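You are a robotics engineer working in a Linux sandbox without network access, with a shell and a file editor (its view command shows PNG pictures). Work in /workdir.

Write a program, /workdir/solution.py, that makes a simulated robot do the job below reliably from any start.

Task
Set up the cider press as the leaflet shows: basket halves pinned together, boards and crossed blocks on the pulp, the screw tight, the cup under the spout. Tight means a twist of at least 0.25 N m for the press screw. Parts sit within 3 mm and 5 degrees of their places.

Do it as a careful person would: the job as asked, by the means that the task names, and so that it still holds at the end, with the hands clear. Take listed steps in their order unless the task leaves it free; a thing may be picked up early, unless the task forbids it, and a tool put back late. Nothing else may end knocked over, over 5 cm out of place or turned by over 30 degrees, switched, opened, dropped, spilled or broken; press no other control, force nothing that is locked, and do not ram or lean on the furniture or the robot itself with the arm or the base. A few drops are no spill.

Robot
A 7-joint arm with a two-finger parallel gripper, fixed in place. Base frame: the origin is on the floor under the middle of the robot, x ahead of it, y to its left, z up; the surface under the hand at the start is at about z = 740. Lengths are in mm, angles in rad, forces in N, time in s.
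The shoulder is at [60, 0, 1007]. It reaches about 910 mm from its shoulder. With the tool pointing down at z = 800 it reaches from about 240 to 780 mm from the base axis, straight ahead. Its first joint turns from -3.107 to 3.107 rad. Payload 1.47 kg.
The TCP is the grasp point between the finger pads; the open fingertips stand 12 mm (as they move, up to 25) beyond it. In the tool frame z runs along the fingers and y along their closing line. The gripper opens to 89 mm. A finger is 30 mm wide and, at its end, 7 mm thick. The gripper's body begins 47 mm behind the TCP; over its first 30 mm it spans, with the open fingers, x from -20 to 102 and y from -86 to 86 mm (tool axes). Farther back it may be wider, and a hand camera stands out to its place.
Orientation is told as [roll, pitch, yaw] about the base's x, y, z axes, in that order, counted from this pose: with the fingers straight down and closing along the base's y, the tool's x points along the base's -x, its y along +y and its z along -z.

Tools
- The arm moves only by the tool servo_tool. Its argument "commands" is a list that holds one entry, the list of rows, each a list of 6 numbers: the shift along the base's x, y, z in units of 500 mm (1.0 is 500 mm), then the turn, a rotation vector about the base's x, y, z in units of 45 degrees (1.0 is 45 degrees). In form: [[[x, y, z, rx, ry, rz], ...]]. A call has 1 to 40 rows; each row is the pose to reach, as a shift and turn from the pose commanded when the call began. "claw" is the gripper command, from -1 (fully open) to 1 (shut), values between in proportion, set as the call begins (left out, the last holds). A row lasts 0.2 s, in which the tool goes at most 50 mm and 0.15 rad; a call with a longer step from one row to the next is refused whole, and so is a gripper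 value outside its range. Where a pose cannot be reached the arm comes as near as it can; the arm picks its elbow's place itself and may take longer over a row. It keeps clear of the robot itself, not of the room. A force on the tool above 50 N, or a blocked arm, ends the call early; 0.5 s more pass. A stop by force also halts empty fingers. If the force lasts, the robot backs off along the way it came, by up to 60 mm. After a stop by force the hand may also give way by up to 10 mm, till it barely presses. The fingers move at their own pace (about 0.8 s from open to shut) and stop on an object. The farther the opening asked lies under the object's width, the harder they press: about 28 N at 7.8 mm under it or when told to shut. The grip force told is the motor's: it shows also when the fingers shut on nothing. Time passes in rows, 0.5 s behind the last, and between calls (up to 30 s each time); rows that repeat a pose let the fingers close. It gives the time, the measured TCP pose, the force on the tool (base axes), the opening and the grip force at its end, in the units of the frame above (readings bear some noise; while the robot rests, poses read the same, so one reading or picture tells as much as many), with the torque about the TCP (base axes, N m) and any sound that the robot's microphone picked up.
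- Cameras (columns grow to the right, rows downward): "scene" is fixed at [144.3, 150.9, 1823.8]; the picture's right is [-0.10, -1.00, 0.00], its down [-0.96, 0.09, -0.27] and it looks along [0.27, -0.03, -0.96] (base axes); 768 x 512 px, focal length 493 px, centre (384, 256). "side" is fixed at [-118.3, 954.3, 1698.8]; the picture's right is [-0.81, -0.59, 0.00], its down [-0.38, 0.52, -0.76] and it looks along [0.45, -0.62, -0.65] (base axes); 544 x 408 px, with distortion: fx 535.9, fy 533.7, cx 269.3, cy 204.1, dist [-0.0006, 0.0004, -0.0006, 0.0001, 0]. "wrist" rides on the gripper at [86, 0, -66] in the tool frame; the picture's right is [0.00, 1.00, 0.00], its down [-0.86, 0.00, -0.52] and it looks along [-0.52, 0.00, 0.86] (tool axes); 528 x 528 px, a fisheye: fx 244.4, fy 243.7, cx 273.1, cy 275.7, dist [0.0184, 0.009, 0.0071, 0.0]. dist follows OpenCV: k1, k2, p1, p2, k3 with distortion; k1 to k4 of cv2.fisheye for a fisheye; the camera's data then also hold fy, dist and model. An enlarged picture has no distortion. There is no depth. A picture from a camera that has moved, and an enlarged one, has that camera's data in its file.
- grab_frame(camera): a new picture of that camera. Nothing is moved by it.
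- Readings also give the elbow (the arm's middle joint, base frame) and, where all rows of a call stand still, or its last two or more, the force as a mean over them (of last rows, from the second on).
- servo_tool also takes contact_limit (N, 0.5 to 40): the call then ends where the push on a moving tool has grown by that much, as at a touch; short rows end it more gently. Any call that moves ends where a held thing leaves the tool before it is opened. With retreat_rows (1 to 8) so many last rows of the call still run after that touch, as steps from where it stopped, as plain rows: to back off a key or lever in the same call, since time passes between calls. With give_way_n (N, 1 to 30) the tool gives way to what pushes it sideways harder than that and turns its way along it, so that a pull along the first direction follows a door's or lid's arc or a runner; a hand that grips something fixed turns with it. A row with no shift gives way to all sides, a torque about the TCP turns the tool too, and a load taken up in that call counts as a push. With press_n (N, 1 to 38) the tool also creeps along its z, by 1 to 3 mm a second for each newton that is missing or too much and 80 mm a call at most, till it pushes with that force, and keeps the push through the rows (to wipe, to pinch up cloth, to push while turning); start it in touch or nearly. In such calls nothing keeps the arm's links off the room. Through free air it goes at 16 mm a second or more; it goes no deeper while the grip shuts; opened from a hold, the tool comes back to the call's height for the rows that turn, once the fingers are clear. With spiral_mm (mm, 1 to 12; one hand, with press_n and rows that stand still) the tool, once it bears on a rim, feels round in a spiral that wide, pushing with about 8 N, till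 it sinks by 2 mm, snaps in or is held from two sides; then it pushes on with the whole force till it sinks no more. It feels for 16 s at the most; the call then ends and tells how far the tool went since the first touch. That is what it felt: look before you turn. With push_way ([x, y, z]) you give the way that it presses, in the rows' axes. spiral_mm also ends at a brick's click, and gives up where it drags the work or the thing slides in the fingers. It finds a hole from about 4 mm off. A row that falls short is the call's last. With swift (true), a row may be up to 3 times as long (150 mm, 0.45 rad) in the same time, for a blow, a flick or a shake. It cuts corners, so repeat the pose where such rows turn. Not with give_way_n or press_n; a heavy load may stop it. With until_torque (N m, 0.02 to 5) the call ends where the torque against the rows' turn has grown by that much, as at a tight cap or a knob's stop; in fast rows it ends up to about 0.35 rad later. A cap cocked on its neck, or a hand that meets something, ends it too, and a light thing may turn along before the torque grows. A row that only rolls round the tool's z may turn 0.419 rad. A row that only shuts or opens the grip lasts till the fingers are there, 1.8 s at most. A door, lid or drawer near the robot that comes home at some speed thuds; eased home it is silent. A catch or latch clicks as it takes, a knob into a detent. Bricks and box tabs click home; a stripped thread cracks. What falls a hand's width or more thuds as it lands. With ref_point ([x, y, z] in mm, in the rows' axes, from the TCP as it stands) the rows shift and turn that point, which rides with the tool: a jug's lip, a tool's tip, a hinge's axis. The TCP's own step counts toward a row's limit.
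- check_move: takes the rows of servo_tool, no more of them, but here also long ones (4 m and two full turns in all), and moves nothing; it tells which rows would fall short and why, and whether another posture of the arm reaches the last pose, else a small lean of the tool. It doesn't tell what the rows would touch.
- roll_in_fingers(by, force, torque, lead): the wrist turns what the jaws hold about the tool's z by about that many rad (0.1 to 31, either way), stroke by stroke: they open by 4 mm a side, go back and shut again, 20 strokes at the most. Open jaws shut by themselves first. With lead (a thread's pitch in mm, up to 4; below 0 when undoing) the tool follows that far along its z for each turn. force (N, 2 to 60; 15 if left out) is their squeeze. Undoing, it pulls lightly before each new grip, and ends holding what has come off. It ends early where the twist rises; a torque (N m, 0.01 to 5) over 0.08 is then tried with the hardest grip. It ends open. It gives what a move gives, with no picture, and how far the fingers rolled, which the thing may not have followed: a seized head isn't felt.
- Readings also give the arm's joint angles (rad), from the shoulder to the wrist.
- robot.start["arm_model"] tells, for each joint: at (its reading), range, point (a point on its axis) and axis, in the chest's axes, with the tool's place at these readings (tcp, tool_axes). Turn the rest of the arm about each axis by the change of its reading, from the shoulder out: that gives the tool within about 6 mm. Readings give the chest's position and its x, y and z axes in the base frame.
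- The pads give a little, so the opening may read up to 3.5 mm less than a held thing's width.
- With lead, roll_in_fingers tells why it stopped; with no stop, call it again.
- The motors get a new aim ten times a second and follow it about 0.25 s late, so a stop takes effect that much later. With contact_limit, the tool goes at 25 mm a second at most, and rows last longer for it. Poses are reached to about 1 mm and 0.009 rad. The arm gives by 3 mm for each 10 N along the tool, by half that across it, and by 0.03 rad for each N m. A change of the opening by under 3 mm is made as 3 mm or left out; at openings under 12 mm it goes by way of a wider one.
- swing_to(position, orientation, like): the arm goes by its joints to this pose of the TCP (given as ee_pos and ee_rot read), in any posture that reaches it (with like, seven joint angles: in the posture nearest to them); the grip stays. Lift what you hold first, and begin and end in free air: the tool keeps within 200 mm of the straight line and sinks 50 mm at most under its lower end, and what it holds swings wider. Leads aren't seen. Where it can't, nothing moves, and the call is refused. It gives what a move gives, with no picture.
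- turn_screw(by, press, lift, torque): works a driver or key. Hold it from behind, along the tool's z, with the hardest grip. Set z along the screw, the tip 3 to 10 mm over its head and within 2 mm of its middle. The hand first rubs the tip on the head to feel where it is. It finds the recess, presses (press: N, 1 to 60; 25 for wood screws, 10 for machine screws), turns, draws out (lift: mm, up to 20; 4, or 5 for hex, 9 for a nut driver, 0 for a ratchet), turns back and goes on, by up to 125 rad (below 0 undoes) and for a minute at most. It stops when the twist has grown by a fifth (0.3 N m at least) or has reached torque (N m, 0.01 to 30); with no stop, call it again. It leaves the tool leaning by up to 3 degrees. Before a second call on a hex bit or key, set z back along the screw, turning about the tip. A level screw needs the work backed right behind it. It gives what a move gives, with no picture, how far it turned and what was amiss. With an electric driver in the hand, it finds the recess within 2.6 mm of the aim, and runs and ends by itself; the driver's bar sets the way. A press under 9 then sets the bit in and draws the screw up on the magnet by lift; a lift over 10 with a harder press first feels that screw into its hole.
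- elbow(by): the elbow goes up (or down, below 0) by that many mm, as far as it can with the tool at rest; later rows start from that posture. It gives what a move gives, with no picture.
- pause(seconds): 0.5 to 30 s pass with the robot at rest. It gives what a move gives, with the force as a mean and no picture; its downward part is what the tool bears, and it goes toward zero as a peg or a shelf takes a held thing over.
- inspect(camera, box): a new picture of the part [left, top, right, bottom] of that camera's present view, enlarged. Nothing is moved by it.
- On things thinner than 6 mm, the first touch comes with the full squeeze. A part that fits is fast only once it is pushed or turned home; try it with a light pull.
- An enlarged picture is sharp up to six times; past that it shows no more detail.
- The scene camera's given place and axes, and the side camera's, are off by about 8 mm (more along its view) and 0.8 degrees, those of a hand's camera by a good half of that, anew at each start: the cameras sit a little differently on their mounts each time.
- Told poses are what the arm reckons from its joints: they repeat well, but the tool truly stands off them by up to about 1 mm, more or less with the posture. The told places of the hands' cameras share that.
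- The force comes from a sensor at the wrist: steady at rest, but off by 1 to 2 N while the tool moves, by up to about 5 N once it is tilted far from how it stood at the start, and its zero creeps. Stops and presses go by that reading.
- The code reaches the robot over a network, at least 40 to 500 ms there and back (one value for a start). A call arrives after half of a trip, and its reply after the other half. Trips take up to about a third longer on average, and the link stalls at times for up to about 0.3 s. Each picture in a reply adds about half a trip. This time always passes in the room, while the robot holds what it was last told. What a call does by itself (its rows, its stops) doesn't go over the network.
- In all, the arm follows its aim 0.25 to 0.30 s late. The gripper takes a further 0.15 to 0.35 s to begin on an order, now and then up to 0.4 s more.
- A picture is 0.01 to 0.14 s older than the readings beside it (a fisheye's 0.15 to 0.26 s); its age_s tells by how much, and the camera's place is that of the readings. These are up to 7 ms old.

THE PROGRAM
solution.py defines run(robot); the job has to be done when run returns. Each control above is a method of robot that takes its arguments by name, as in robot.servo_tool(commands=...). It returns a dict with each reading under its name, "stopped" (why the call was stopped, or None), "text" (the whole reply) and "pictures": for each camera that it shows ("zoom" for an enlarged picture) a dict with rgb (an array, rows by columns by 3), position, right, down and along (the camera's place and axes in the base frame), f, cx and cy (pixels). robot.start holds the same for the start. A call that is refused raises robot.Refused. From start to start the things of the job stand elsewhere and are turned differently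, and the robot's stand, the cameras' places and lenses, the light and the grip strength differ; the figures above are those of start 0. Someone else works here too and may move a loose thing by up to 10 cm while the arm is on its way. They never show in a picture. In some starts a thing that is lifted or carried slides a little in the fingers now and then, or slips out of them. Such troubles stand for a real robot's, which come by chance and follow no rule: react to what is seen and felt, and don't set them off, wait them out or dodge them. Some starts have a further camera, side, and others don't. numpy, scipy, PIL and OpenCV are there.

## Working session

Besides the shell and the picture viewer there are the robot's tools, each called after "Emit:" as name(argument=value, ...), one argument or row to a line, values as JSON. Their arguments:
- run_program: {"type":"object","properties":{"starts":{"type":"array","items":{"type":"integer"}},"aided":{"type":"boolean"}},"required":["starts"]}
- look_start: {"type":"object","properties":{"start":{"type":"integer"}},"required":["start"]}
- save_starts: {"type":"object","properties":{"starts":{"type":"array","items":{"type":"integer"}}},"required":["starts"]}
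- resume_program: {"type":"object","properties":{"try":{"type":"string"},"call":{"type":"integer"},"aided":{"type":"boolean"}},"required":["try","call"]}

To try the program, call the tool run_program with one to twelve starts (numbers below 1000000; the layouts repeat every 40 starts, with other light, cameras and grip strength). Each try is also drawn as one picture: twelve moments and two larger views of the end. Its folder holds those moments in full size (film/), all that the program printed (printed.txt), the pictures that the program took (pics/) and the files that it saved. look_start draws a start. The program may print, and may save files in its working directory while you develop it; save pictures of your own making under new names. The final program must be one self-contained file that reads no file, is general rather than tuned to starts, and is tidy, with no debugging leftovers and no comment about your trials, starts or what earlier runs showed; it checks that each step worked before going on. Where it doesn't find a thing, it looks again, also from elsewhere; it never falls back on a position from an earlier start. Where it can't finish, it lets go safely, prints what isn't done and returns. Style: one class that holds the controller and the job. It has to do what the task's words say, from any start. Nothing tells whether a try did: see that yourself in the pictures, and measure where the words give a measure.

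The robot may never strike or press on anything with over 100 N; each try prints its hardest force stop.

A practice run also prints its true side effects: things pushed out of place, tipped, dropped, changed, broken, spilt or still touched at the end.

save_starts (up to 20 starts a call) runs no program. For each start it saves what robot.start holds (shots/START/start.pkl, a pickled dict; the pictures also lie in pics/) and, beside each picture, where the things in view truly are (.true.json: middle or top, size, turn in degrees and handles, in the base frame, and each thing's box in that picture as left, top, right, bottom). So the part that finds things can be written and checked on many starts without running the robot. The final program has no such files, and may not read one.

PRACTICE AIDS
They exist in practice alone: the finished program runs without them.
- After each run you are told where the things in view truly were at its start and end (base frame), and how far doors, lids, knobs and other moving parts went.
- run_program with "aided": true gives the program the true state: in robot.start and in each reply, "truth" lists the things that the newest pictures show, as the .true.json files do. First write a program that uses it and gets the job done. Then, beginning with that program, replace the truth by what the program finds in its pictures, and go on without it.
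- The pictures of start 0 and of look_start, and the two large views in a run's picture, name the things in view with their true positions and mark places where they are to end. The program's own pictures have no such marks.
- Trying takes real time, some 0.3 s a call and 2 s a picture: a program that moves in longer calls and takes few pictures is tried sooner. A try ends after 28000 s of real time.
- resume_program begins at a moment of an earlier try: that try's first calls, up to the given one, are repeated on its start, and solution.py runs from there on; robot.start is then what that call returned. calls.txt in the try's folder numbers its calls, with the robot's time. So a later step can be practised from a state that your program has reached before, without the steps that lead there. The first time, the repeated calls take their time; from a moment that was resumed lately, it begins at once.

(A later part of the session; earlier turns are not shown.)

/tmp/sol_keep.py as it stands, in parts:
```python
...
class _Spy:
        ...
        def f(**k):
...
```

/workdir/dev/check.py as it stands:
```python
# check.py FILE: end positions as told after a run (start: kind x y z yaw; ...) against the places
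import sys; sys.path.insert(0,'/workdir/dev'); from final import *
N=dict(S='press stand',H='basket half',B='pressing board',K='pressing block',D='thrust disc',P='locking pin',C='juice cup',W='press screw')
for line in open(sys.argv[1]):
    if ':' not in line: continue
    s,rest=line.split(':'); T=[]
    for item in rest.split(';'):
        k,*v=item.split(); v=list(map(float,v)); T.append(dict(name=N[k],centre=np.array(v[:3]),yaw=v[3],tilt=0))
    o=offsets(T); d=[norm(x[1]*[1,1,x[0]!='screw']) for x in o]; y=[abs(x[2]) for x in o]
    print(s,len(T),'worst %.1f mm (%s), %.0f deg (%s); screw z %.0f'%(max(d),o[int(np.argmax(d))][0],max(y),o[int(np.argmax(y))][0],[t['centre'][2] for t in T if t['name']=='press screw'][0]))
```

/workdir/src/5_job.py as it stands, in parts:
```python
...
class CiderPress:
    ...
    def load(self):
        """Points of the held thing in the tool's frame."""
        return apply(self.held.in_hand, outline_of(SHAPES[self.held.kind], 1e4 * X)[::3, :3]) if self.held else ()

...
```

Emit:
run_program(
  starts=[272,273,274,275,276,277,278,279,280,281,282,283],
  aided=false,
)

```text
start 272: the program ran to its end; ended at 862 s after 411 calls; force stops 0; side effects: none; picture: runs/046_start272/film.png
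truly, at the start (base frame, mm): press stand middle [560.0, 123.0, 824.0], turned 90.0 degrees; basket half middle [643.0, 378.0, 795.0], turned -81.0 degrees; pressing board middle [535.0, 396.0, 753.0], turned -86.0 degrees; basket half middle [685.0, -139.0, 795.0], turned 75.0 degrees; pressing board middle [502.0, -210.0, 753.0], turned -27.0 degrees; pressing block middle [375.0, 446.0, 750.0], turned -151.0 degrees; pressing block middle [338.0, 162.0, 750.0], turned -65.0 degrees; pressing block middle [335.0, 253.0, 750.0], turned 65.0 degrees; pressing block middle [299.0, 360.0, 750.0], turned 16.0 degrees; thrust disc middle [350.0, -314.0, 749.0], turned -127.0 degrees; locking pin middle [367.0, -41.0, 782.0], turned -106.0 degrees; locking pin middle [352.0, -94.0, 782.0], turned -106.0 degrees; juice cup middle [359.0, 58.0, 766.0], turned -89.0 degrees; press screw middle [333.0, -161.0, 801.0], turned -106.0 degrees; pin rack middle [349.0, -104.0, 760.0], turned -106.0 degrees
truly, at the end (base frame, mm): press stand middle [559.0, 123.0, 824.0], turned 89.0 degrees; basket half middle [568.0, 122.0, 879.0], turned -91.0 degrees; pressing board middle [561.0, 123.0, 912.0], turned -91.0 degrees; basket half middle [492.0, 122.0, 879.0], turned 90.0 degrees; pressing board middle [498.0, 124.0, 912.0], turned 89.0 degrees; pressing block middle [530.0, 97.0, 935.0], turned -91.0 degrees; pressing block middle [556.0, 124.0, 955.0], turned -1.0 degrees; pressing block middle [503.0, 124.0, 955.0], turned -1.0 degrees; pressing block middle [529.0, 149.0, 935.0], turned -91.0 degrees; thrust disc middle [529.0, 124.0, 974.0], turned 172.0 degrees; locking pin middle [531.0, 205.0, 924.0], turned -91.0 degrees; locking pin middle [529.0, 40.0,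 924.0], turned 89.0 degrees; juice cup middle [664.0, 121.0, 782.0], turned -90.0 degrees; press screw middle [529.0, 123.0, 950.0], turned 169.0 degrees; pin rack middle [349.0, -104.0, 760.0], turned -106.0 degrees
The cider press is set up.

start 273: the program ran to its end; ended at 997 s after 420 calls; force stops 0; side effects: none; picture: runs/046_start273/film.png
truly, at the start (base frame, mm): press stand middle [484.0, 99.0, 824.0], turned -89.0 degrees; basket half middle [592.0, 330.0, 795.0], turned -84.0 degrees; pressing board middle [460.0, 475.0, 753.0], turned -109.0 degrees; basket half middle [553.0, -170.0, 795.0], turned -90.0 degrees; pressing board middle [467.0, -190.0, 753.0], turned 96.0 degrees; pressing block middle [309.0, 28.0, 750.0], turned -178.0 degrees; pressing block middle [291.0, 436.0, 750.0], turned 178.0 degrees; pressing block middle [283.0, 248.0, 750.0], turned 123.0 degrees; pressing block middle [325.0, 348.0, 750.0], turned -85.0 degrees; thrust disc middle [662.0, -141.0, 749.0], turned -113.0 degrees; locking pin middle [338.0, -130.0, 782.0], turned -110.0 degrees; locking pin middle [319.0, -181.0, 782.0], turned -110.0 degrees; juice cup middle [457.0, 305.0, 766.0], turned -117.0 degrees; press screw middle [295.0, -247.0, 801.0], turned -110.0 degrees; leaflet middle [768.0, 266.0, 873.0], turned -88.0 degrees
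truly, at the end (base frame, mm): press stand middle [484.0, 98.0, 824.0], turned -89.0 degrees; basket half middle [475.0, 99.0, 879.0], turned 91.0 degrees; pressing board middle [481.0, 99.0, 912.0], turned 91.0 degrees; basket half middle [551.0, 101.0, 879.0], turned -89.0 degrees; pressing board middle [546.0, 100.0, 912.0], turned -88.0 degrees; pressing block middle [540.0, 99.0, 955.0], turned -179.0 degrees; pressing block middle [513.0, 125.0, 935.0], turned 91.0 degrees; pressing block middle [516.0, 73.0, 935.0], turned 91.0 degrees; pressing block middle [488.0, 98.0, 955.0], turned 1.0 degrees; thrust disc middle [514.0, 99.0, 974.0], turned 99.0 degrees; locking pin middle [516.0, 17.0, 924.0], turned -89.0 degrees; locking pin middle [512.0, 182.0, 924.0], turned -89.0 degrees; juice cup middle [380.0, 96.0, 782.0], turned 91.0 degrees; press screw middle [514.0, 99.0, 950.0], turned -58.0 degrees; leaflet middle [768.0, 266.0, 873.0], turned -88.0 degrees
The cider press is set up.

start 274: the program ran to its end; ended at 1301 s after 591 calls; force stops 0; side effects: none; picture: runs/046_start274/film.png
truly, at the start (base frame, mm): press stand middle [301.0, 513.0, 824.0], turned -45.0 degrees; basket half middle [186.0, 760.0, 795.0], turned 114.0 degrees; pressing board middle [53.0, 716.0, 753.0], turned -47.0 degrees; basket half middle [593.0, 483.0, 795.0], turned 102.0 degrees; pressing board middle [590.0, 224.0, 753.0], turned 165.0 degrees; pressing block middle [68.0, 509.0, 750.0], turned -40.0 degrees; pressing block middle [-13.0, 561.0, 750.0], turned 62.0 degrees; pressing block middle [138.0, 618.0, 750.0], turned -44.0 degrees; pressing block middle [-59.0, 638.0, 750.0], turned -24.0 degrees; thrust disc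 middle [421.0, 350.0, 749.0], turned -39.0 degrees; locking pin middle [354.0, 231.0, 782.0], turned -38.0 degrees; locking pin middle [398.0, 198.0, 782.0], turned -38.0 degrees; juice cup middle [111.0, 427.0, 766.0], turned 175.0 degrees; press screw middle [223.0, 326.0, 758.0], turned -19.0 degrees; pin rack middle [406.0, 191.0, 760.0], turned -38.0 degrees
truly, at the end (base frame, mm): press stand middle [301.0, 513.0, 824.0], turned -45.0 degrees; basket half middle [351.0, 561.0, 879.0], turned -45.0 degrees; pressing board middle [301.0, 512.0, 912.0], turned 135.0 degrees; basket half middle [295.0, 508.0, 879.0], turned 134.0 degrees; pressing board middle [346.0, 557.0, 912.0], turned -45.0 degrees; pressing block middle [341.0, 551.0, 955.0], turned 45.0 degrees; pressing block middle [341.0, 514.0, 935.0], turned -45.0 degrees; pressing block middle [305.0, 514.0, 955.0], turned 45.0 degrees; pressing block middle [305.0, 553.0, 935.0], turned -45.0 degrees; thrust disc middle [323.0, 534.0, 974.0], turned -55.0 degrees; locking pin middle [381.0, 476.0, 924.0], turned -48.0 degrees; locking pin middle [265.0, 593.0, 924.0], turned -47.0 degrees; juice cup middle [227.0, 438.0, 782.0], turned -134.0 degrees; press screw middle [322.0, 534.0, 950.0], turned -58.0 degrees
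The cider press is set up.

start 275: the program ran to its end; ended at 1010 s after 459 calls; force stops 0; side effects: none; picture: runs/046_start275/film.png
truly, at the start (base frame, mm): press stand middle [452.0, 90.0, 824.0], turned -89.0 degrees; basket half middle [592.0, 336.0, 795.0], turned -90.0 degrees; pressing board middle [469.0, 389.0, 753.0], turned -27.0 degrees; basket half middle [699.0, -76.0, 795.0], turned 121.0 degrees; pressing board middle [456.0, -263.0, 753.0], turned -166.0 degrees; pressing block middle [339.0, 245.0, 750.0], turned -89.0 degrees; pressing block middle [289.0, 424.0, 750.0], turned -82.0 degrees; pressing block middle [282.0, 332.0, 750.0], turned -73.0 degrees; pressing block middle [535.0, 519.0, 750.0], turned 121.0 degrees; thrust disc middle [419.0, -105.0, 749.0], turned -90.0 degrees; locking pin middle [312.0, -78.0, 782.0], turned -91.0 degrees; locking pin middle [311.0, -133.0, 782.0], turned -91.0 degrees; juice cup middle [453.0, 262.0, 766.0], turned -74.0 degrees; press screw middle [309.0, -203.0, 801.0], turned -91.0 degrees; leaflet middle [761.0, 286.0, 873.0], turned -88.0 degrees
truly, at the end (base frame, mm): press stand middle [452.0, 90.0, 824.0], turned -89.0 degrees; basket half middle [444.0, 90.0, 879.0], turned 91.0 degrees; pressing board middle [451.0, 91.0, 912.0], turned 91.0 degrees; basket half middle [520.0, 92.0, 879.0], turned -89.0 degrees; pressing board middle [513.0, 91.0, 912.0], turned -89.0 degrees; pressing block middle [509.0, 91.0, 955.0], turned -178.0 degrees; pressing block middle [482.0, 118.0, 935.0], turned -89.0 degrees; pressing block middle [456.0, 91.0, 955.0], turned 1.0 degrees; pressing block middle [483.0, 66.0, 935.0], turned 91.0 degrees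; thrust disc middle [482.0, 91.0, 974.0], turned -153.0 degrees; locking pin middle [481.0, 174.0, 924.0], turned -89.0 degrees; locking pin middle [484.0, 8.0, 924.0], turned 91.0 degrees; juice cup middle [347.0, 89.0, 782.0], turned 47.0 degrees; press screw middle [482.0, 91.0, 950.0], turned 0.0 degrees; pin rack middle [310.0, -143.0, 760.0], turned -91.0 degrees
The cider press is set up.

start 276: the program ran to its end; ended at 1011 s after 481 calls; force stops 0; side effects: none; picture: runs/046_start276/film.png
truly, at the start (base frame, mm): press stand middle [529.0, 54.0, 824.0], turned -89.0 degrees; basket half middle [619.0, 398.0, 795.0], turned -93.0 degrees; pressing board middle [418.0, 383.0, 753.0], turned -99.0 degrees; basket half middle [728.0, -170.0, 795.0], turned -147.0 degrees; pressing board middle [505.0, -329.0, 753.0], turned 154.0 degrees; pressing block middle [323.0, 202.0, 750.0], turned -171.0 degrees; pressing block middle [455.0, 220.0, 750.0], turned -112.0 degrees; pressing block middle [323.0, 52.0, 750.0], turned 98.0 degrees; pressing block middle [323.0, 355.0, 750.0], turned -166.0 degrees; thrust disc middle [471.0, -175.0, 749.0], turned -61.0 degrees; locking pin middle [353.0, -106.0, 782.0], turned -95.0 degrees; locking pin middle [349.0, -161.0, 782.0], turned -95.0 degrees; juice cup middle [580.0, 240.0, 766.0], turned -132.0 degrees; press screw middle [340.0, -331.0, 758.0], turned 38.0 degrees; pin rack middle [348.0, -171.0, 760.0], turned -95.0 degrees
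truly, at the end (base frame, mm): press stand middle [529.0, 54.0, 824.0], turned -89.0 degrees; basket half middle [522.0, 54.0, 879.0], turned 91.0 degrees; pressing board middle [527.0, 53.0, 912.0], turned 91.0 degrees; basket half middle [597.0, 55.0, 879.0], turned -89.0 degrees; pressing board middle [591.0, 54.0, 912.0], turned -88.0 degrees; pressing block middle [533.0, 53.0, 955.0], turned -178.0 degrees; pressing block middle [560.0, 28.0, 935.0], turned 91.0 degrees; pressing block middle [586.0, 54.0, 955.0], turned -178.0 degrees; pressing block middle [559.0, 80.0, 935.0], turned 92.0 degrees; thrust disc middle [559.0, 54.0, 974.0], turned -119.0 degrees; locking pin middle [557.0, 137.0, 924.0], turned -87.0 degrees; locking pin middle [561.0, -28.0, 924.0], turned -88.0 degrees; juice cup middle [424.0, 52.0, 782.0], turned -11.0 degrees; press screw middle [559.0, 54.0, 950.0], turned 72.0 degrees; pin rack middle [348.0, -171.0, 760.0], turned -95.0 degrees; leaflet middle [819.0, 212.0, 873.0], turned -89.0 degrees
The cider press is set up.

start 277: the program ran to its end; ended at 1082 s after 446 calls; force stops 0; side effects: none; picture: runs/046_start277/film.png
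truly, at the start (base frame, mm): press stand middle [551.0, 185.0, 824.0], turned -90.0 degrees; basket half middle [622.0, 509.0, 795.0], turned -88.0 degrees; pressing board middle [509.0, 503.0, 753.0], turned 84.0 degrees; basket half middle [762.0, -6.0, 795.0], turned 3.0 degrees; pressing board middle [596.0, -185.0, 753.0], turned -106.0 degrees; pressing block middle [407.0, 368.0, 750.0], turned -132.0 degrees; pressing block middle [357.0, 179.0, 750.0], turned -36.0 degrees; pressing block middle [320.0, 412.0, 750.0], turned 170.0 degrees; pressing block middle [392.0, 465.0, 750.0], turned -32.0 degrees; thrust disc middle [528.0, -19.0, 749.0], turned -90.0 degrees; locking pin middle [353.0, 31.0, 782.0], turned -93.0 degrees; locking pin middle [350.0, -24.0, 782.0], turned -93.0 degrees; juice cup middle [507.0, 382.0, 766.0], turned -71.0 degrees; press screw middle [343.0, -190.0, 758.0], turned -152.0 degrees; pin rack middle [349.0, -34.0, 760.0], turned -93.0 degrees
truly, at the end (base frame, mm): press stand middle [551.0, 185.0, 824.0], turned -90.0 degrees; basket half middle [619.0, 185.0, 879.0], turned -90.0 degrees; pressing board middle [548.0, 185.0, 912.0], turned 90.0 degrees; basket half middle [543.0, 186.0, 879.0], turned 89.0 degrees; pressing board middle [611.0, 185.0, 912.0], turned -90.0 degrees; pressing block middle [580.0, 160.0, 935.0], turned 89.0 degrees; pressing block middle [555.0, 185.0, 955.0], turned -180.0 degrees; pressing block middle [607.0, 185.0, 955.0], turned -1.0 degrees; pressing block middle [581.0, 211.0, 935.0], turned -90.0 degrees; thrust disc middle [581.0, 185.0, 974.0], turned 89.0 degrees; locking pin middle [580.0, 103.0, 924.0], turned -91.0 degrees; locking pin middle [581.0, 268.0, 924.0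], turned -91.0 degrees; juice cup middle [445.0, 185.0, 782.0], turned -41.0 degrees; press screw middle [581.0, 185.0, 950.0], turned -55.0 degrees; pin rack middle [349.0, -34.0, 760.0], turned -93.0 degrees; leaflet middle [832.0, 335.0, 873.0], turned -90.0 degrees
The cider press is set up.

start 278: the program ran to its end; ended at 905 s after 458 calls; force stops 0; side effects: none; picture: runs/046_start278/film.png
truly, at the start (base frame, mm): press stand middle [491.0, 131.0, 824.0], turned -85.0 degrees; basket half middle [570.0, 412.0, 795.0], turned -91.0 degrees; pressing board middle [451.0, 427.0, 753.0], turned -96.0 degrees; basket half middle [706.0, -67.0, 795.0], turned -98.0 degrees; pressing board middle [458.0, -241.0, 753.0], turned 125.0 degrees; pressing block middle [297.0, 215.0, 750.0], turned -5.0 degrees; pressing block middle [363.0, 321.0, 750.0], turned 47.0 degrees; pressing block middle [263.0, 453.0, 750.0], turned 165.0 degrees; pressing block middle [355.0, 457.0, 750.0], turned -73.0 degrees; thrust disc middle [450.0, -62.0, 749.0], turned -119.0 degrees; locking pin middle [309.0, -98.0, 782.0], turned -91.0 degrees; locking pin middle [308.0, -153.0, 782.0], turned -91.0 degrees; juice cup middle [463.0, 304.0, 766.0], turned -77.0 degrees; press screw middle [295.0, 32.0, 758.0], turned 35.0 degrees; pin rack middle [308.0, -163.0, 760.0], turned -91.0 degrees
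truly, at the end (base frame, mm): press stand middle [491.0, 131.0, 824.0], turned -86.0 degrees; basket half middle [484.0, 129.0, 879.0], turned 95.0 degrees; pressing board middle [489.0, 130.0, 912.0], turned 94.0 degrees; basket half middle [560.0, 136.0, 879.0], turned -85.0 degrees; pressing board middle [552.0, 136.0, 912.0], turned -86.0 degrees; pressing block middle [496.0, 130.0, 955.0], turned -175.0 degrees; pressing block middle [548.0, 135.0, 955.0], turned -176.0 degrees; pressing block middle [524.0, 107.0, 935.0], turned 94.0 degrees; pressing block middle [521.0, 159.0, 935.0], turned -85.0 degrees; thrust disc middle [521.0, 133.0, 974.0], turned 5.0 degrees; locking pin middle [515.0, 214.0, 924.0], turned -84.0 degrees; locking pin middle [529.0, 49.0, 924.0], turned -85.0 degrees; juice cup middle [387.0, 123.0, 782.0], turned 17.0 degrees; press screw middle [521.0, 133.0, 950.0], turned -112.0 degrees; leaflet middle [767.0, 323.0, 873.0], turned -90.0 degrees
The cider press is set up.

start 279: the program ran to its end; ended at 1100 s after 579 calls; force stops 0; side effects: none; picture: runs/046_start279/film.png
truly, at the start (base frame, mm): press stand middle [472.0, 78.0, 824.0], turned -92.0 degrees; basket half middle [535.0, 301.0, 795.0], turned -86.0 degrees; pressing board middle [433.0, 423.0, 753.0], turned -75.0 degrees; basket half middle [723.0, -145.0, 795.0], turned 43.0 degrees; pressing board middle [546.0, -220.0, 753.0], turned 80.0 degrees; pressing block middle [275.0, 199.0, 750.0], turned -137.0 degrees; pressing block middle [319.0, 314.0, 750.0], turned -100.0 degrees; pressing block middle [305.0, 393.0, 750.0], turned -80.0 degrees; pressing block middle [316.0, 480.0, 750.0], turned -66.0 degrees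; thrust disc middle [437.0, -139.0, 749.0], turned 108.0 degrees; locking pin middle [303.0, -120.0, 782.0], turned -100.0 degrees; locking pin middle [294.0, -174.0, 782.0], turned -100.0 degrees; juice cup middle [406.0, 246.0, 766.0], turned 15.0 degrees; press screw middle [284.0, 65.0, 765.0], turned 13.0 degrees; pin rack middle [292.0, -184.0, 760.0], turned -100.0 degrees
truly, at the end (base frame, mm): press stand middle [472.0, 78.0, 824.0], turned -92.0 degrees; basket half middle [465.0, 79.0, 879.0], turned 87.0 degrees; pressing board middle [470.0, 79.0, 912.0], turned 88.0 degrees; basket half middle [541.0, 75.0, 879.0], turned -93.0 degrees; pressing board middle [534.0, 75.0, 912.0], turned -92.0 degrees; pressing block middle [476.0, 77.0, 955.0], turned -2.0 degrees; pressing block middle [529.0, 77.0, 955.0], turned 178.0 degrees; pressing block middle [500.0, 52.0, 935.0], turned -92.0 degrees; pressing block middle [503.0, 103.0, 935.0], turned -92.0 degrees; thrust disc middle [502.0, 78.0, 974.0], turned 74.0 degrees; locking pin middle [499.0, -5.0, 924.0], turned -93.0 degrees; locking pin middle [507.0, 160.0, 924.0], turned -92.0 degrees; juice cup middle [367.0, 84.0, 782.0], turned 103.0 degrees; press screw middle [502.0, 77.0, 950.0], turned -8.0 degrees; pin rack middle [292.0, -184.0, 760.0], turned -100.0 degrees
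The cider press is set up.

start 280: the program ran to its end; ended at 987 s after 424 calls; force stops 0; side effects: none; picture: runs/046_start280/film.png
truly, at the start (base frame, mm): press stand middle [441.0, 106.0, 824.0], turned -90.0 degrees; basket half middle [553.0, 370.0, 795.0], turned -90.0 degrees; pressing board middle [441.0, 405.0, 753.0], turned -133.0 degrees; basket half middle [679.0, -233.0, 795.0], turned -64.0 degrees; pressing board middle [516.0, -227.0, 753.0], turned 152.0 degrees; pressing block middle [259.0, 143.0, 750.0], turned -165.0 degrees; pressing block middle [305.0, 283.0, 750.0], turned -133.0 degrees; pressing block middle [321.0, 364.0, 750.0], turned -67.0 degrees; pressing block middle [274.0, 458.0, 750.0], turned -12.0 degrees; thrust disc middle [436.0, -90.0, 749.0], turned -27.0 degrees; locking pin middle [296.0, -62.0, 782.0], turned -86.0 degrees; locking pin middle [300.0, -117.0, 782.0], turned -86.0 degrees; juice cup middle [403.0, 288.0, 766.0], turned -169.0 degrees; press screw middle [315.0, -277.0, 758.0], turned 84.0 degrees; pin rack middle [301.0, -127.0, 760.0], turned -86.0 degrees
truly, at the end (base frame, mm): press stand middle [441.0, 106.0, 824.0], turned -90.0 degrees; basket half middle [433.0, 105.0, 879.0], turned 89.0 degrees; pressing board middle [439.0, 105.0, 912.0], turned 89.0 degrees; basket half middle [509.0, 104.0, 879.0], turned -91.0 degrees; pressing board middle [502.0, 105.0, 912.0], turned -90.0 degrees; pressing block middle [444.0, 106.0, 955.0], turned 180.0 degrees; pressing block middle [497.0, 106.0, 955.0], turned 0.0 degrees; pressing block middle [471.0, 132.0, 935.0], turned -91.0 degrees; pressing block middle [470.0, 79.0, 935.0], turned -90.0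 degrees; thrust disc middle [471.0, 105.0, 974.0], turned 92.0 degrees; locking pin middle [470.0, 22.0, 924.0], turned -90.0 degrees; locking pin middle [472.0, 188.0, 924.0], turned -89.0 degrees; juice cup middle [336.0, 107.0, 782.0], turned -79.0 degrees; press screw middle [471.0, 106.0, 950.0], turned -87.0 degrees; pin rack middle [301.0, -127.0, 760.0], turned -86.0 degrees; leaflet middle [715.0, 287.0, 873.0], turned -93.0 degrees
The cider press is set up.

start 281: the program ran to its end; ended at 896 s after 443 calls; force stops 0; side effects: none; picture: runs/046_start281/film.png
truly, at the start (base frame, mm): press stand middle [398.0, 430.0, 824.0], turned -48.0 degrees; basket half middle [278.0, 686.0, 795.0], turned -56.0 degrees; pressing board middle [145.0, 587.0, 753.0], turned -50.0 degrees; basket half middle [712.0, 426.0, 795.0], turned -164.0 degrees; pressing board middle [690.0, 171.0, 753.0], turned -162.0 degrees; pressing block middle [216.0, 321.0, 750.0], turned 99.0 degrees; pressing block middle [153.0, 392.0, 750.0], turned -156.0 degrees; pressing block middle [80.0, 501.0, 750.0], turned -77.0 degrees; pressing block middle [104.0, 718.0, 750.0], turned -40.0 degrees; thrust disc middle [567.0, 255.0, 749.0], turned 48.0 degrees; locking pin middle [427.0, 146.0, 782.0], turned -54.0 degrees; locking pin middle [460.0, 102.0, 782.0], turned -54.0 degrees; juice cup middle [215.0, 496.0, 766.0], turned 41.0 degrees; press screw middle [501.0, 45.0, 801.0], turned -54.0 degrees
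truly, at the end (base frame, mm): press stand middle [398.0, 429.0, 824.0], turned -48.0 degrees; basket half middle [393.0, 424.0, 879.0], turned 132.0 degrees; pressing board middle [443.0, 470.0, 912.0], turned -48.0 degrees; basket half middle [449.0, 475.0, 879.0], turned -48.0 degrees; pressing board middle [397.0, 427.0, 912.0], turned 132.0 degrees; pressing block middle [401.0, 432.0, 955.0], turned -138.0 degrees; pressing block middle [403.0, 468.0, 935.0], turned 132.0 degrees; pressing block middle [439.0, 430.0, 935.0], turned 132.0 degrees; pressing block middle [440.0, 466.0, 955.0], turned -138.0 degrees; thrust disc middle [421.0, 449.0, 974.0], turned 90.0 degrees; locking pin middle [476.0, 389.0, 924.0], turned -49.0 degrees; locking pin middle [365.0, 511.0, 924.0], turned 132.0 degrees; juice cup middle [320.0, 358.0, 782.0], turned 56.0 degrees; press screw middle [420.0, 449.0, 950.0], turned 18.0 degrees; leaflet middle [487.0, 716.0, 873.0], turned -46.0 degrees
The cider press is set up.

start 282: the program ran to its end; ended at 1079 s after 495 calls; force stops 0; side effects: none; picture: runs/046_start282/film.png
truly, at the start (base frame, mm): press stand middle [548.0, 18.0, 824.0], turned -91.0 degrees; basket half middle [611.0, 282.0, 795.0], turned -92.0 degrees; pressing board middle [504.0, 349.0, 753.0], turned -96.0 degrees; basket half middle [659.0, -274.0, 795.0], turned 25.0 degrees; pressing board middle [483.0, -327.0, 753.0], turned -69.0 degrees; pressing block middle [509.0, 207.0, 750.0], turned 69.0 degrees; pressing block middle [416.0, 202.0, 750.0], turned -153.0 degrees; pressing block middle [372.0, 290.0, 750.0], turned -92.0 degrees; pressing block middle [348.0, 365.0, 750.0], turned 135.0 degrees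; thrust disc middle [472.0, -198.0, 749.0], turned -94.0 degrees; locking pin middle [360.0, -148.0, 782.0], turned -96.0 degrees; locking pin middle [354.0, -203.0, 782.0], turned -96.0 degrees; juice cup middle [298.0, 114.0, 766.0], turned 176.0 degrees; press screw middle [319.0, -20.0, 758.0], turned -112.0 degrees; pin rack middle [352.0, -212.0, 760.0], turned -96.0 degrees
truly, at the end (base frame, mm): press stand middle [548.0, 18.0, 824.0], turned -91.0 degrees; basket half middle [541.0, 18.0, 879.0], turned 89.0 degrees; pressing board middle [546.0, 18.0, 912.0], turned 89.0 degrees; basket half middle [616.0, 16.0, 879.0], turned -91.0 degrees; pressing board middle [610.0, 17.0, 912.0], turned -91.0 degrees; pressing block middle [604.0, 17.0, 955.0], turned -1.0 degrees; pressing block middle [577.0, -8.0, 935.0], turned 89.0 degrees; pressing block middle [552.0, 18.0, 955.0], turned 179.0 degrees; pressing block middle [578.0, 44.0, 935.0], turned 89.0 degrees; thrust disc middle [579.0, 18.0, 974.0], turned 115.0 degrees; locking pin middle [580.0, 100.0, 924.0], turned -91.0 degrees; locking pin middle [577.0, -66.0, 924.0], turned -90.0 degrees; juice cup middle [444.0, 20.0, 782.0], turned -33.0 degrees; press screw middle [578.0, 18.0, 950.0], turned 101.0 degrees; leaflet middle [819.0, 180.0, 873.0], turned -87.0 degrees; pin rack middle [352.0, -212.0, 760.0], turned -96.0 degrees
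The cider press is set up.

start 283: the program ran to its end; ended at 1056 s after 447 calls; force stops 0; side effects: none; picture: runs/046_start283/film.png
truly, at the start (base frame, mm): press stand middle [308.0, 516.0, 824.0], turned -46.0 degrees; basket half middle [243.0, 766.0, 795.0], turned -44.0 degrees; pressing board middle [15.0, 679.0, 753.0], turned 139.0 degrees; basket half middle [588.0, 451.0, 795.0], turned -94.0 degrees; pressing board middle [506.0, 238.0, 753.0], turned -25.0 degrees; pressing block middle [19.0, 507.0, 750.0], turned -124.0 degrees; pressing block middle [132.0, 423.0, 750.0], turned -160.0 degrees; pressing block middle [-39.0, 610.0, 750.0], turned 0.0 degrees; pressing block middle [125.0, 715.0, 750.0], turned 49.0 degrees; thrust disc middle [404.0, 345.0, 749.0], turned -48.0 degrees; locking pin middle [369.0, 232.0, 782.0], turned -47.0 degrees; locking pin middle [407.0, 192.0, 782.0], turned -47.0 degrees; juice cup middle [118.0, 599.0, 766.0], turned -102.0 degrees; press screw middle [455.0, 141.0, 801.0], turned -47.0 degrees; pin rack middle [414.0, 185.0, 760.0], turned -47.0 degrees
truly, at the end (base frame, mm): press stand middle [308.0, 516.0, 824.0], turned -46.0 degrees; basket half middle [357.0, 564.0, 879.0], turned -45.0 degrees; pressing board middle [308.0, 516.0, 912.0], turned 134.0 degrees; basket half middle [303.0, 511.0, 879.0], turned 134.0 degrees; pressing board middle [353.0, 559.0, 912.0], turned -46.0 degrees; pressing block middle [349.0, 518.0, 935.0], turned 134.0 degrees; pressing block middle [349.0, 556.0, 955.0], turned 44.0 degrees; pressing block middle [313.0, 556.0, 935.0], turned -45.0 degrees; pressing block middle [312.0, 519.0, 955.0], turned 44.0 degrees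; thrust disc middle [330.0, 537.0, 974.0], turned 119.0 degrees; locking pin middle [387.0, 478.0, 924.0], turned -46.0 degrees; locking pin middle [273.0, 596.0, 924.0], turned 134.0 degrees; juice cup middle [233.0, 443.0, 782.0], turned 93.0 degrees; press screw middle [330.0, 537.0, 950.0], turned -99.0 degrees
The cider press is set up.
```

```bash
cd /workdir
cat > dev/end46.txt <<'E'
272: S 559 123 824 89; H 568 122 879 -91; B 561 123 912 -91; H 492 122 879 90; B 498 124 912 89; K 530 97 935 -91; K 556 124 955 -1; K 503 124 955 -1; K 529 149 935 -91; D 529 124 974 172; P 531 205 924 -91; P 529 40 924 89; C 664 121 782 -90; W 529 123 950 169
273: S 484 98 824 -89; H 475 99 879 91; B 481 99 912 91; H 551 101 879 -89; B 546 100 912 -88; K 540 99 955 -179; K 513 125 935 91; K 516 73 935 91; K 488 98 955 1; D 514 99 974 99; P 516 17 924 -89; P 512 182 924 -89; C 380 96 782 91; W 514 99 950 -58
274: S 301 513 824 -45; H 351 561 879 -45; B 301 512 912 135; H 295 508 879 134; B 346 557 912 -45; K 341 551 955 45; K 341 514 935 -45; K 305 514 955 45; K 305 553 935 -45; D 323 534 974 -55; P 381 476 924 -48; P 265 593 924 -47; C 227 438 782 -134; W 322 534 950 -58
275: S 452 90 824 -89; H 444 90 879 91; B 451 91 912 91; H 520 92 879 -89; B 513 91 912 -89; K 509 91 955 -178; K 482 118 935 -89; K 456 91 955 1; K 483 66 935 91; D 482 91 974 -153; P 481 174 924 -89; P 484 8 924 91; C 347 89 782 47; W 482 91 950 0
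276: S 529 54 824 -89; H 522 54 879 91; B 527 53 912 91; H 597 55 879 -89; B 591 54 912 -88; K 533 53 955 -178; K 560 28 935 91; K 586 54 955 -178; K 559 80 935 92; D 559 54 974 -119; P 557 137 924 -87; P 561 -28 924 -88; C 424 52 782 -11; W 559 54 950 72
277: S 551 185 824 -90; H 619 185 879 -90; B 548 185 912 90; H 543 186 879 89; B 611 185 912 -90; K 580 160 935 89; K 555 185 955 -180; K 607 185 955 -1; K 581 211 935 -90; D 581 185 974 89; P 580 103 924 -91; P 581 268 924 -91; C 445 185 782 -41; W 581 185 950 -55
278: S 491 131 824 -86; H 484 129 879 95; B 489 130 912 94; H 560 136 879 -85; B 552 136 912 -86; K 496 130 955 -175; K 548 135 955 -176; K 524 107 935 94; K 521 159 935 -85; D 521 133 974 5; P 515 214 924 -84; P 529 49 924 -85; C 387 123 782 17; W 521 133 950 -112
279: S 472 78 824 -92; H 465 79 879 87; B 470 79 912 88; H 541 75 879 -93; B 534 75 912 -92; K 476 77 955 -2; K 529 77 955 178; K 500 52 935 -92; K 503 103 935 -92; D 502 78 974 74; P 499 -5 924 -93; P 507 160 924 -92; C 367 84 782 103; W 502 77 950 -8
280: S 441 106 824 -90; H 433 105 879 89; B 439 105 912 89; H 509 104 879 -91; B 502 105 912 -90; K 444 106 955 180; K 497 106 955 0; K 471 132 935 -91; K 470 79 935 -90; D 471 105 974 92; P 470 22 924 -90; P 472 188 924 -89; C 336 107 782 -79; W 471 106 950 -87
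281: S 398 429 824 -48; H 393 424 879 132; B 443 470 912 -48; H 449 475 879 -48; B 397 427 912 132; K 401 432 955 -138; K 403 468 935 132; K 439 430 935 132; K 440 466 955 -138; D 421 449 974 90; P 476 389 924 -49; P 365 511 924 132; C 320 358 782 56; W 420 449 950 18
282: S 548 18 824 -91; H 541 18 879 89; B 546 18 912 89; H 616 16 879 -91; B 610 17 912 -91; K 604 17 955 -1; K 577 -8 935 89; K 552 18 955 179; K 578 44 935 89; D 579 18 974 115; P 580 100 924 -91; P 577 -66 924 -90; C 444 20 782 -33; W 578 18 950 101
283: S 308 516 824 -46; H 357 564 879 -45; B 308 516 912 134; H 303 511 879 134; B 353 559 912 -46; K 349 518 935 134; K 349 556 955 44; K 313 556 935 -45; K 312 519 955 44; D 330 537 974 119; P 387 478 924 -46; P 273 596 924 134; C 233 443 782 93; W 330 537 950 -99
E
cd dev; python3 check.py end46.txt; cd ..; for d in runs/046_*; do echo $d "rolls:" $(grep -c roll_in $d/calls.txt) same: $(cmp -s $d/solution.py solution.py && echo yes); done; grep -n "def tighten" -A23 solution.py; tail -5 runs/046_start274/calls.txt
```

```text
272 14 worst 2.7 mm (basket half), 1 deg (basket half); screw z 950
273 14 worst 2.3 mm (basket half), 1 deg (board); screw z 950
274 14 worst 2.2 mm (block), 3 deg (pin); screw z 950
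275 14 worst 1.6 mm (block), 1 deg (block); screw z 950
276 14 worst 1.5 mm (basket half), 2 deg (pin); screw z 950
277 14 worst 2.0 mm (board), 1 deg (basket half); screw z 950
278 14 worst 2.6 mm (pin), 2 deg (pin); screw z 950
279 14 worst 2.3 mm (cup), 1 deg (basket half); screw z 950
280 14 worst 2.1 mm (basket half), 1 deg (basket half); screw z 950
281 14 worst 1.6 mm (pin), 1 deg (pin); screw z 950
282 14 worst 1.5 mm (basket half), 1 deg (pin); screw z 950
283 14 worst 1.5 mm (block), 1 deg (basket half); screw z 950
runs/046_start272 rolls: 2 same: yes
runs/046_start273 rolls: 2 same: yes
runs/046_start274 rolls: 2 same: yes
runs/046_start275 rolls: 2 same: yes
runs/046_start276 rolls: 2 same: yes
runs/046_start277 rolls: 2 same: yes
runs/046_start278 rolls: 2 same: yes
runs/046_start279 rolls: 2 same: yes
runs/046_start280 rolls: 2 same: yes
runs/046_start281 rolls: 2 same: yes
runs/046_start282 rolls: 2 same: yes
runs/046_start283 rolls: 2 same: yes
2020:    def tighten(self, screw):
2021-        """Turns the screw down by its knob until it is tight."""
2022-        axis = self.stand.pose[:3, 3]
2023-        grip = shift(*axis + (106 + fingertip(54)) * Z) @ turn((self.bearing(axis) + pi) * Z) @ TOOL_DOWN
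2024-        above = self.within_reach(shift(z=195) @ grip)
2025-        self.set_opening(74)
2026-        self.travel(above)
2027-        if not self.line(shift(z=self.tip_height(screw)) @ grip, 8, contact_limit=5):
2028-            raise Setback("the fingers met something on their way to the knob")
2029-        for _ in range(4):
2030-            reply = self.note(self.robot.roll_in_fingers(by=31, force=20, torque=0.5, lead=3))
2031-            self.opening = self.gap
2032-            if reply["stopped"]:
2033-                break
2034-        self.set_opening(74)
2035-        self.line(pose_of(grip[:3, :3], self.tool[:3, 3]), contact_limit=10)
2036-        self.line(above, 10)
2037-        self.tight = "torque" in str(reply["stopped"]) and self.tip_height(screw) < TIGHT_TIP + 4
2038-        if not self.tight:
2039-            raise Setback("the screw did not come tight")
2040-        self.review()
2041-
2042-    def let_go(self):
2043-        """Lowers the held thing until it touches, and opens the hand; what cannot stand, on a free site."""
587 1290.6 s servo_tool
588 1295.8 s servo_tool
589 1300.3 s servo_tool
590 1300.5 s grab_frame
591 1301.0 s inspect
```

View /workdir/runs/046_start274/film.png

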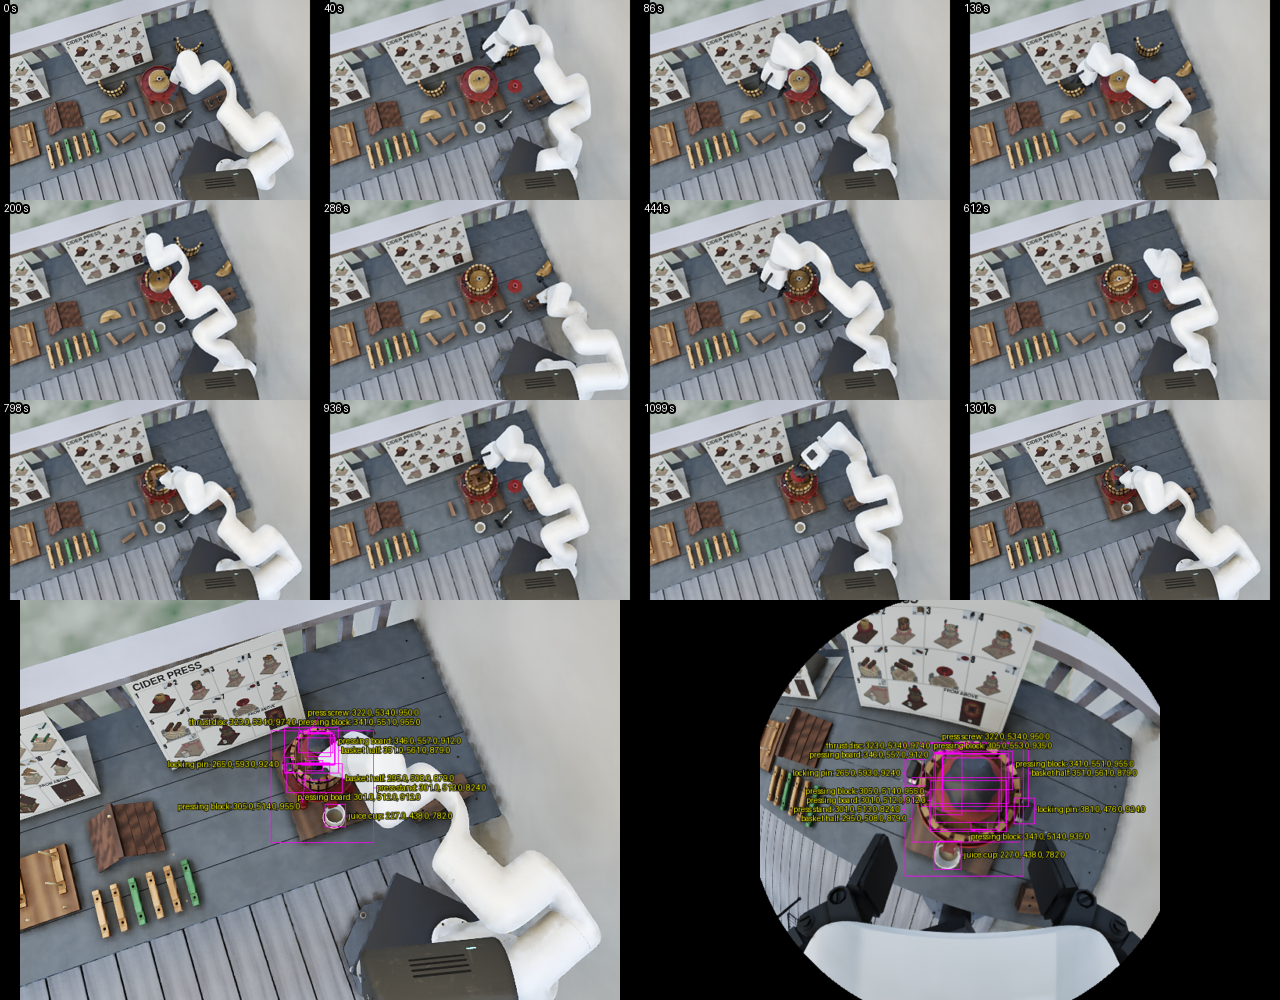

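View /workdir/runs/046_start279/film.png

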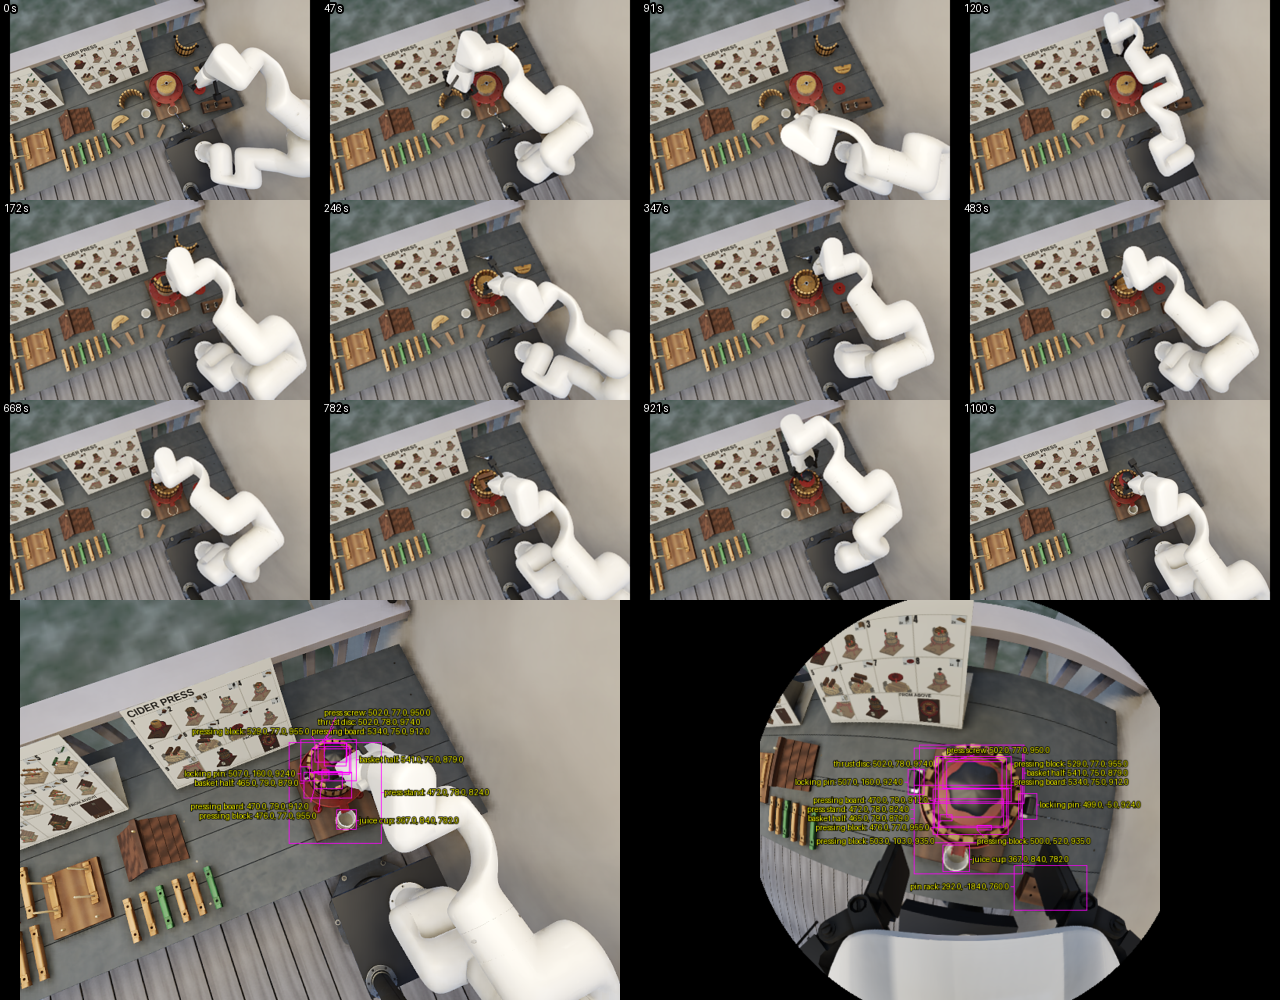

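```bash
cd /workdir; sed -n 570,590p src/5_job.py; sed -n 1193,1209p src/5_job.py; cat > /tmp/q.py <<'E'
import glob,json,numpy as np,re
# lookout views used by the search after a setback: high wrist pictures taken after the survey, away from the review pose
for d in sorted(glob.glob('/workdir/runs/046_*')):
    calls=[l.split() for l in open(d+'/calls.txt')]
    W=[(int(f.split('/')[-1][:3]),json.load(open(f))) for f in sorted(glob.glob(d+'/pics/*wrist.json'))]
    top=np.array(W[-1][1]['position'])
    rev=[n for n,w in W if np.linalg.norm(np.array(w['position'])-top)<8]
    first=rev[0] if rev[0]>70 else rev[1]
    early=[np.array(w['position']) for n,w in W if n<first and w['position'][2]>1000]
    again=[n for n,w in W if n>first and n not in rev and any(np.linalg.norm(np.array(w['position'])-e)<2 for e in early)]
    print(d[-3:],len(calls),'reviews',len(rev),'gaps',np.diff(rev).tolist(),'lookouts again',again,'swings',[c[0] for c in calls if c[-1]=='swing_to'])
E
python3 /tmp/q.py
```

```text
    def find_missing(self, near):
        """Looks for the missing things: near that point, where something has changed, and over the whole bench."""
        if near is not None and self.missing():
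            ground = np.r_[near[:2], BENCH_Z]
            self.search(ground, np.copysign(pi / 2, (self.stand.pose[:3, 3] - near) @ np.cross(Z, self.ahead)))
            self.look_again()
            if self.missing():
                self.examine(self.perches(ground, ground + Z))
        changes, seen = [], []
        for earlier in self.earlier.values():
            if self.missing():
                changes += self.changes(earlier)
        for _, ground, eye in sorted(changes, key=lambda change: -change[0]):
            if self.missing() and len(seen) < 8 and all(norm(ground - point) > 40 for point in seen):
                seen.append(ground)
                self.examine(self.perches(ground, eye))
        for lookout in self.lookouts():
            if self.missing():
                self.search(*lookout)
        self.follow_hunches()

    def back_off(self):
        """Frees the hand after a setback: puts what it holds back where it was taken, and draws back."""
        if self.held:
            try:
                self.carry([shift(z=20) @ self.held.pose], 8, 10)
                self.put(self.held.way_back)
                return
            except Setback:
                if self.held:
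                    self.let_go()
        self.set_opening(min(88, max(self.opening, self.gap + 8 * (self.opening < 0))))
        ways = [-self.tool[:3, 2], Z, unit(self.open_air + 430 * Z - self.tool[:3, 3])]
        tools = [shift(*35 * way) @ self.tool for way in ways]
        room = self.room(self.inverse(tools)[0], self.gap, self.furniture).min(axis=1)
        self.line(tools[np.argmax(np.minimum(room, 5))], 8, contact_limit=10)
        if self.blocked:
            self.swing(self.with_room(shift(z=130) @ self.tool, 25))
272 411 reviews 15 gaps [29, 35, 33, 28, 29, 27, 25, 26, 28, 28, 27, 16, 26, 21] lookouts again [] swings ['3', '42', '172', '276', '298', '303', '324', '369']
273 420 reviews 15 gaps [32, 36, 33, 30, 29, 21, 26, 26, 28, 25, 31, 29, 16, 27] lookouts again [] swings ['63', '94', '119', '176', '203', '339', '351', '356', '378']
274 591 reviews 23 gaps [25, 28, 34, 31, 22, 16, 30, 21, 18, 37, 21, 23, 25, 21, 27, 25, 21, 25, 25, 28, 15, 28] lookouts again [247, 253, 322] swings ['129', '207', '233', '251', '271', '278', '410', '526', '568']
275 459 reviews 15 gaps [30, 39, 41, 29, 25, 21, 29, 25, 27, 25, 25, 29, 17, 27] lookouts again [] swings ['1', '38', '44', '64', '96', '122', '127', '140', '200', '250', '269', '271', '273', '282', '394', '417', '457']
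276 481 reviews 17 gaps [28, 33, 32, 23, 27, 29, 23, 28, 28, 26, 26, 25, 33, 16, 26, 20] lookouts again [] swings ['11', '54', '63', '85', '181', '241', '345', '398', '407']
277 446 reviews 16 gaps [30, 21, 27, 35, 32, 28, 27, 28, 26, 27, 28, 27, 54, 16, 28] lookouts again [] swings ['4', '18', '45', '378', '444']
278 458 reviews 16 gaps [30, 39, 36, 29, 27, 24, 28, 25, 24, 29, 29, 26, 31, 16, 26] lookouts again [] swings ['1', '41', '68', '99', '105', '129', '134', '161', '188', '240', '261', '300', '308', '340', '342', '344', '393', '417', '456']
279 579 reviews 20 gaps [31, 22, 22, 34, 35, 28, 21, 25, 28, 27, 25, 21, 20, 28, 31, 24, 32, 16, 24] lookouts again [] swings ['40', '43', '53', '113', '140', '187', '212', '217', '228', '243', '249', '303', '313', '340', '345', '434', '456', '461', '472', '474', '485', '514', '539']
280 424 reviews 14 gaps [34, 35, 36, 30, 27, 30, 28, 30, 30, 27, 53, 16, 26] lookouts again [] swings ['82', '88', '145', '172', '202', '204', '206', '225', '256', '277', '279', '284', '296', '307', '402']
281 443 reviews 16 gaps [23, 31, 35, 32, 28, 25, 26, 28, 26, 29, 25, 26, 16, 26, 23] lookouts again [] swings ['44', '320', '399']
282 495 reviews 19 gaps [32, 25, 33, 21, 32, 21, 30, 26, 26, 19, 4, 27, 27, 25, 28, 35, 16, 29] lookouts again [] swings ['71', '98', '245', '396', '424', '451']
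283 447 reviews 17 gaps [23, 32, 37, 21, 32, 27, 26, 27, 20, 26, 27, 25, 28, 26, 16, 29] lookouts again [] swings ['12', '273', '424']
```

```bash
cd /workdir; cat > /tmp/q.py <<'E'
import glob,json,numpy as np,cv2
def revs(d):
    W=[(int(f.split('/')[-1][:3]),json.load(open(f))) for f in sorted(glob.glob(d+'/pics/*wrist.json'))]
    top=np.array(W[-1][1]['position']); return [n for n,w in W if np.linalg.norm(np.array(w['position'])-top)<8]
def strip(d,lo,hi,k):
    fs=[f for f in sorted(glob.glob(d+'/pics/*zoom.png')) if lo<=int(f.split('/')[-1][:3])<=hi]
    fs=[fs[i] for i in np.unique(np.linspace(0,len(fs)-1,min(k,len(fs))).round().astype(int))]
    ims=[]
    for f in fs:
        im=cv2.resize(cv2.imread(f),(180,180),interpolation=cv2.INTER_AREA); cv2.putText(im,d[-3:]+':'+f.split('/')[-1][:3],(2,14),0,.5,(0,255,255),1); ims.append(im)
    ims+=[np.zeros((180,180,3),np.uint8)]*(k-len(ims)); return ims
a=revs('/workdir/runs/046_start274'); b=revs('/workdir/runs/046_start282'); print(a,b)
ims=strip('/workdir/runs/046_start274',a[4],a[10]+2,32)+strip('/workdir/runs/046_start282',b[9],b[12]+2,16)
cv2.imwrite('/tmp/m.png',np.vstack([np.hstack(ims[i:i+8]) for i in range(0,len(ims),8)]))
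E
python3 /tmp/q.py
```

```text
[101, 126, 154, 188, 219, 241, 257, 287, 308, 326, 363, 384, 407, 432, 453, 480, 505, 526, 551, 576, 604, 619, 647] [91, 123, 148, 181, 202, 234, 255, 285, 311, 337, 356, 360, 387, 414, 439, 467, 502, 518, 547]
```

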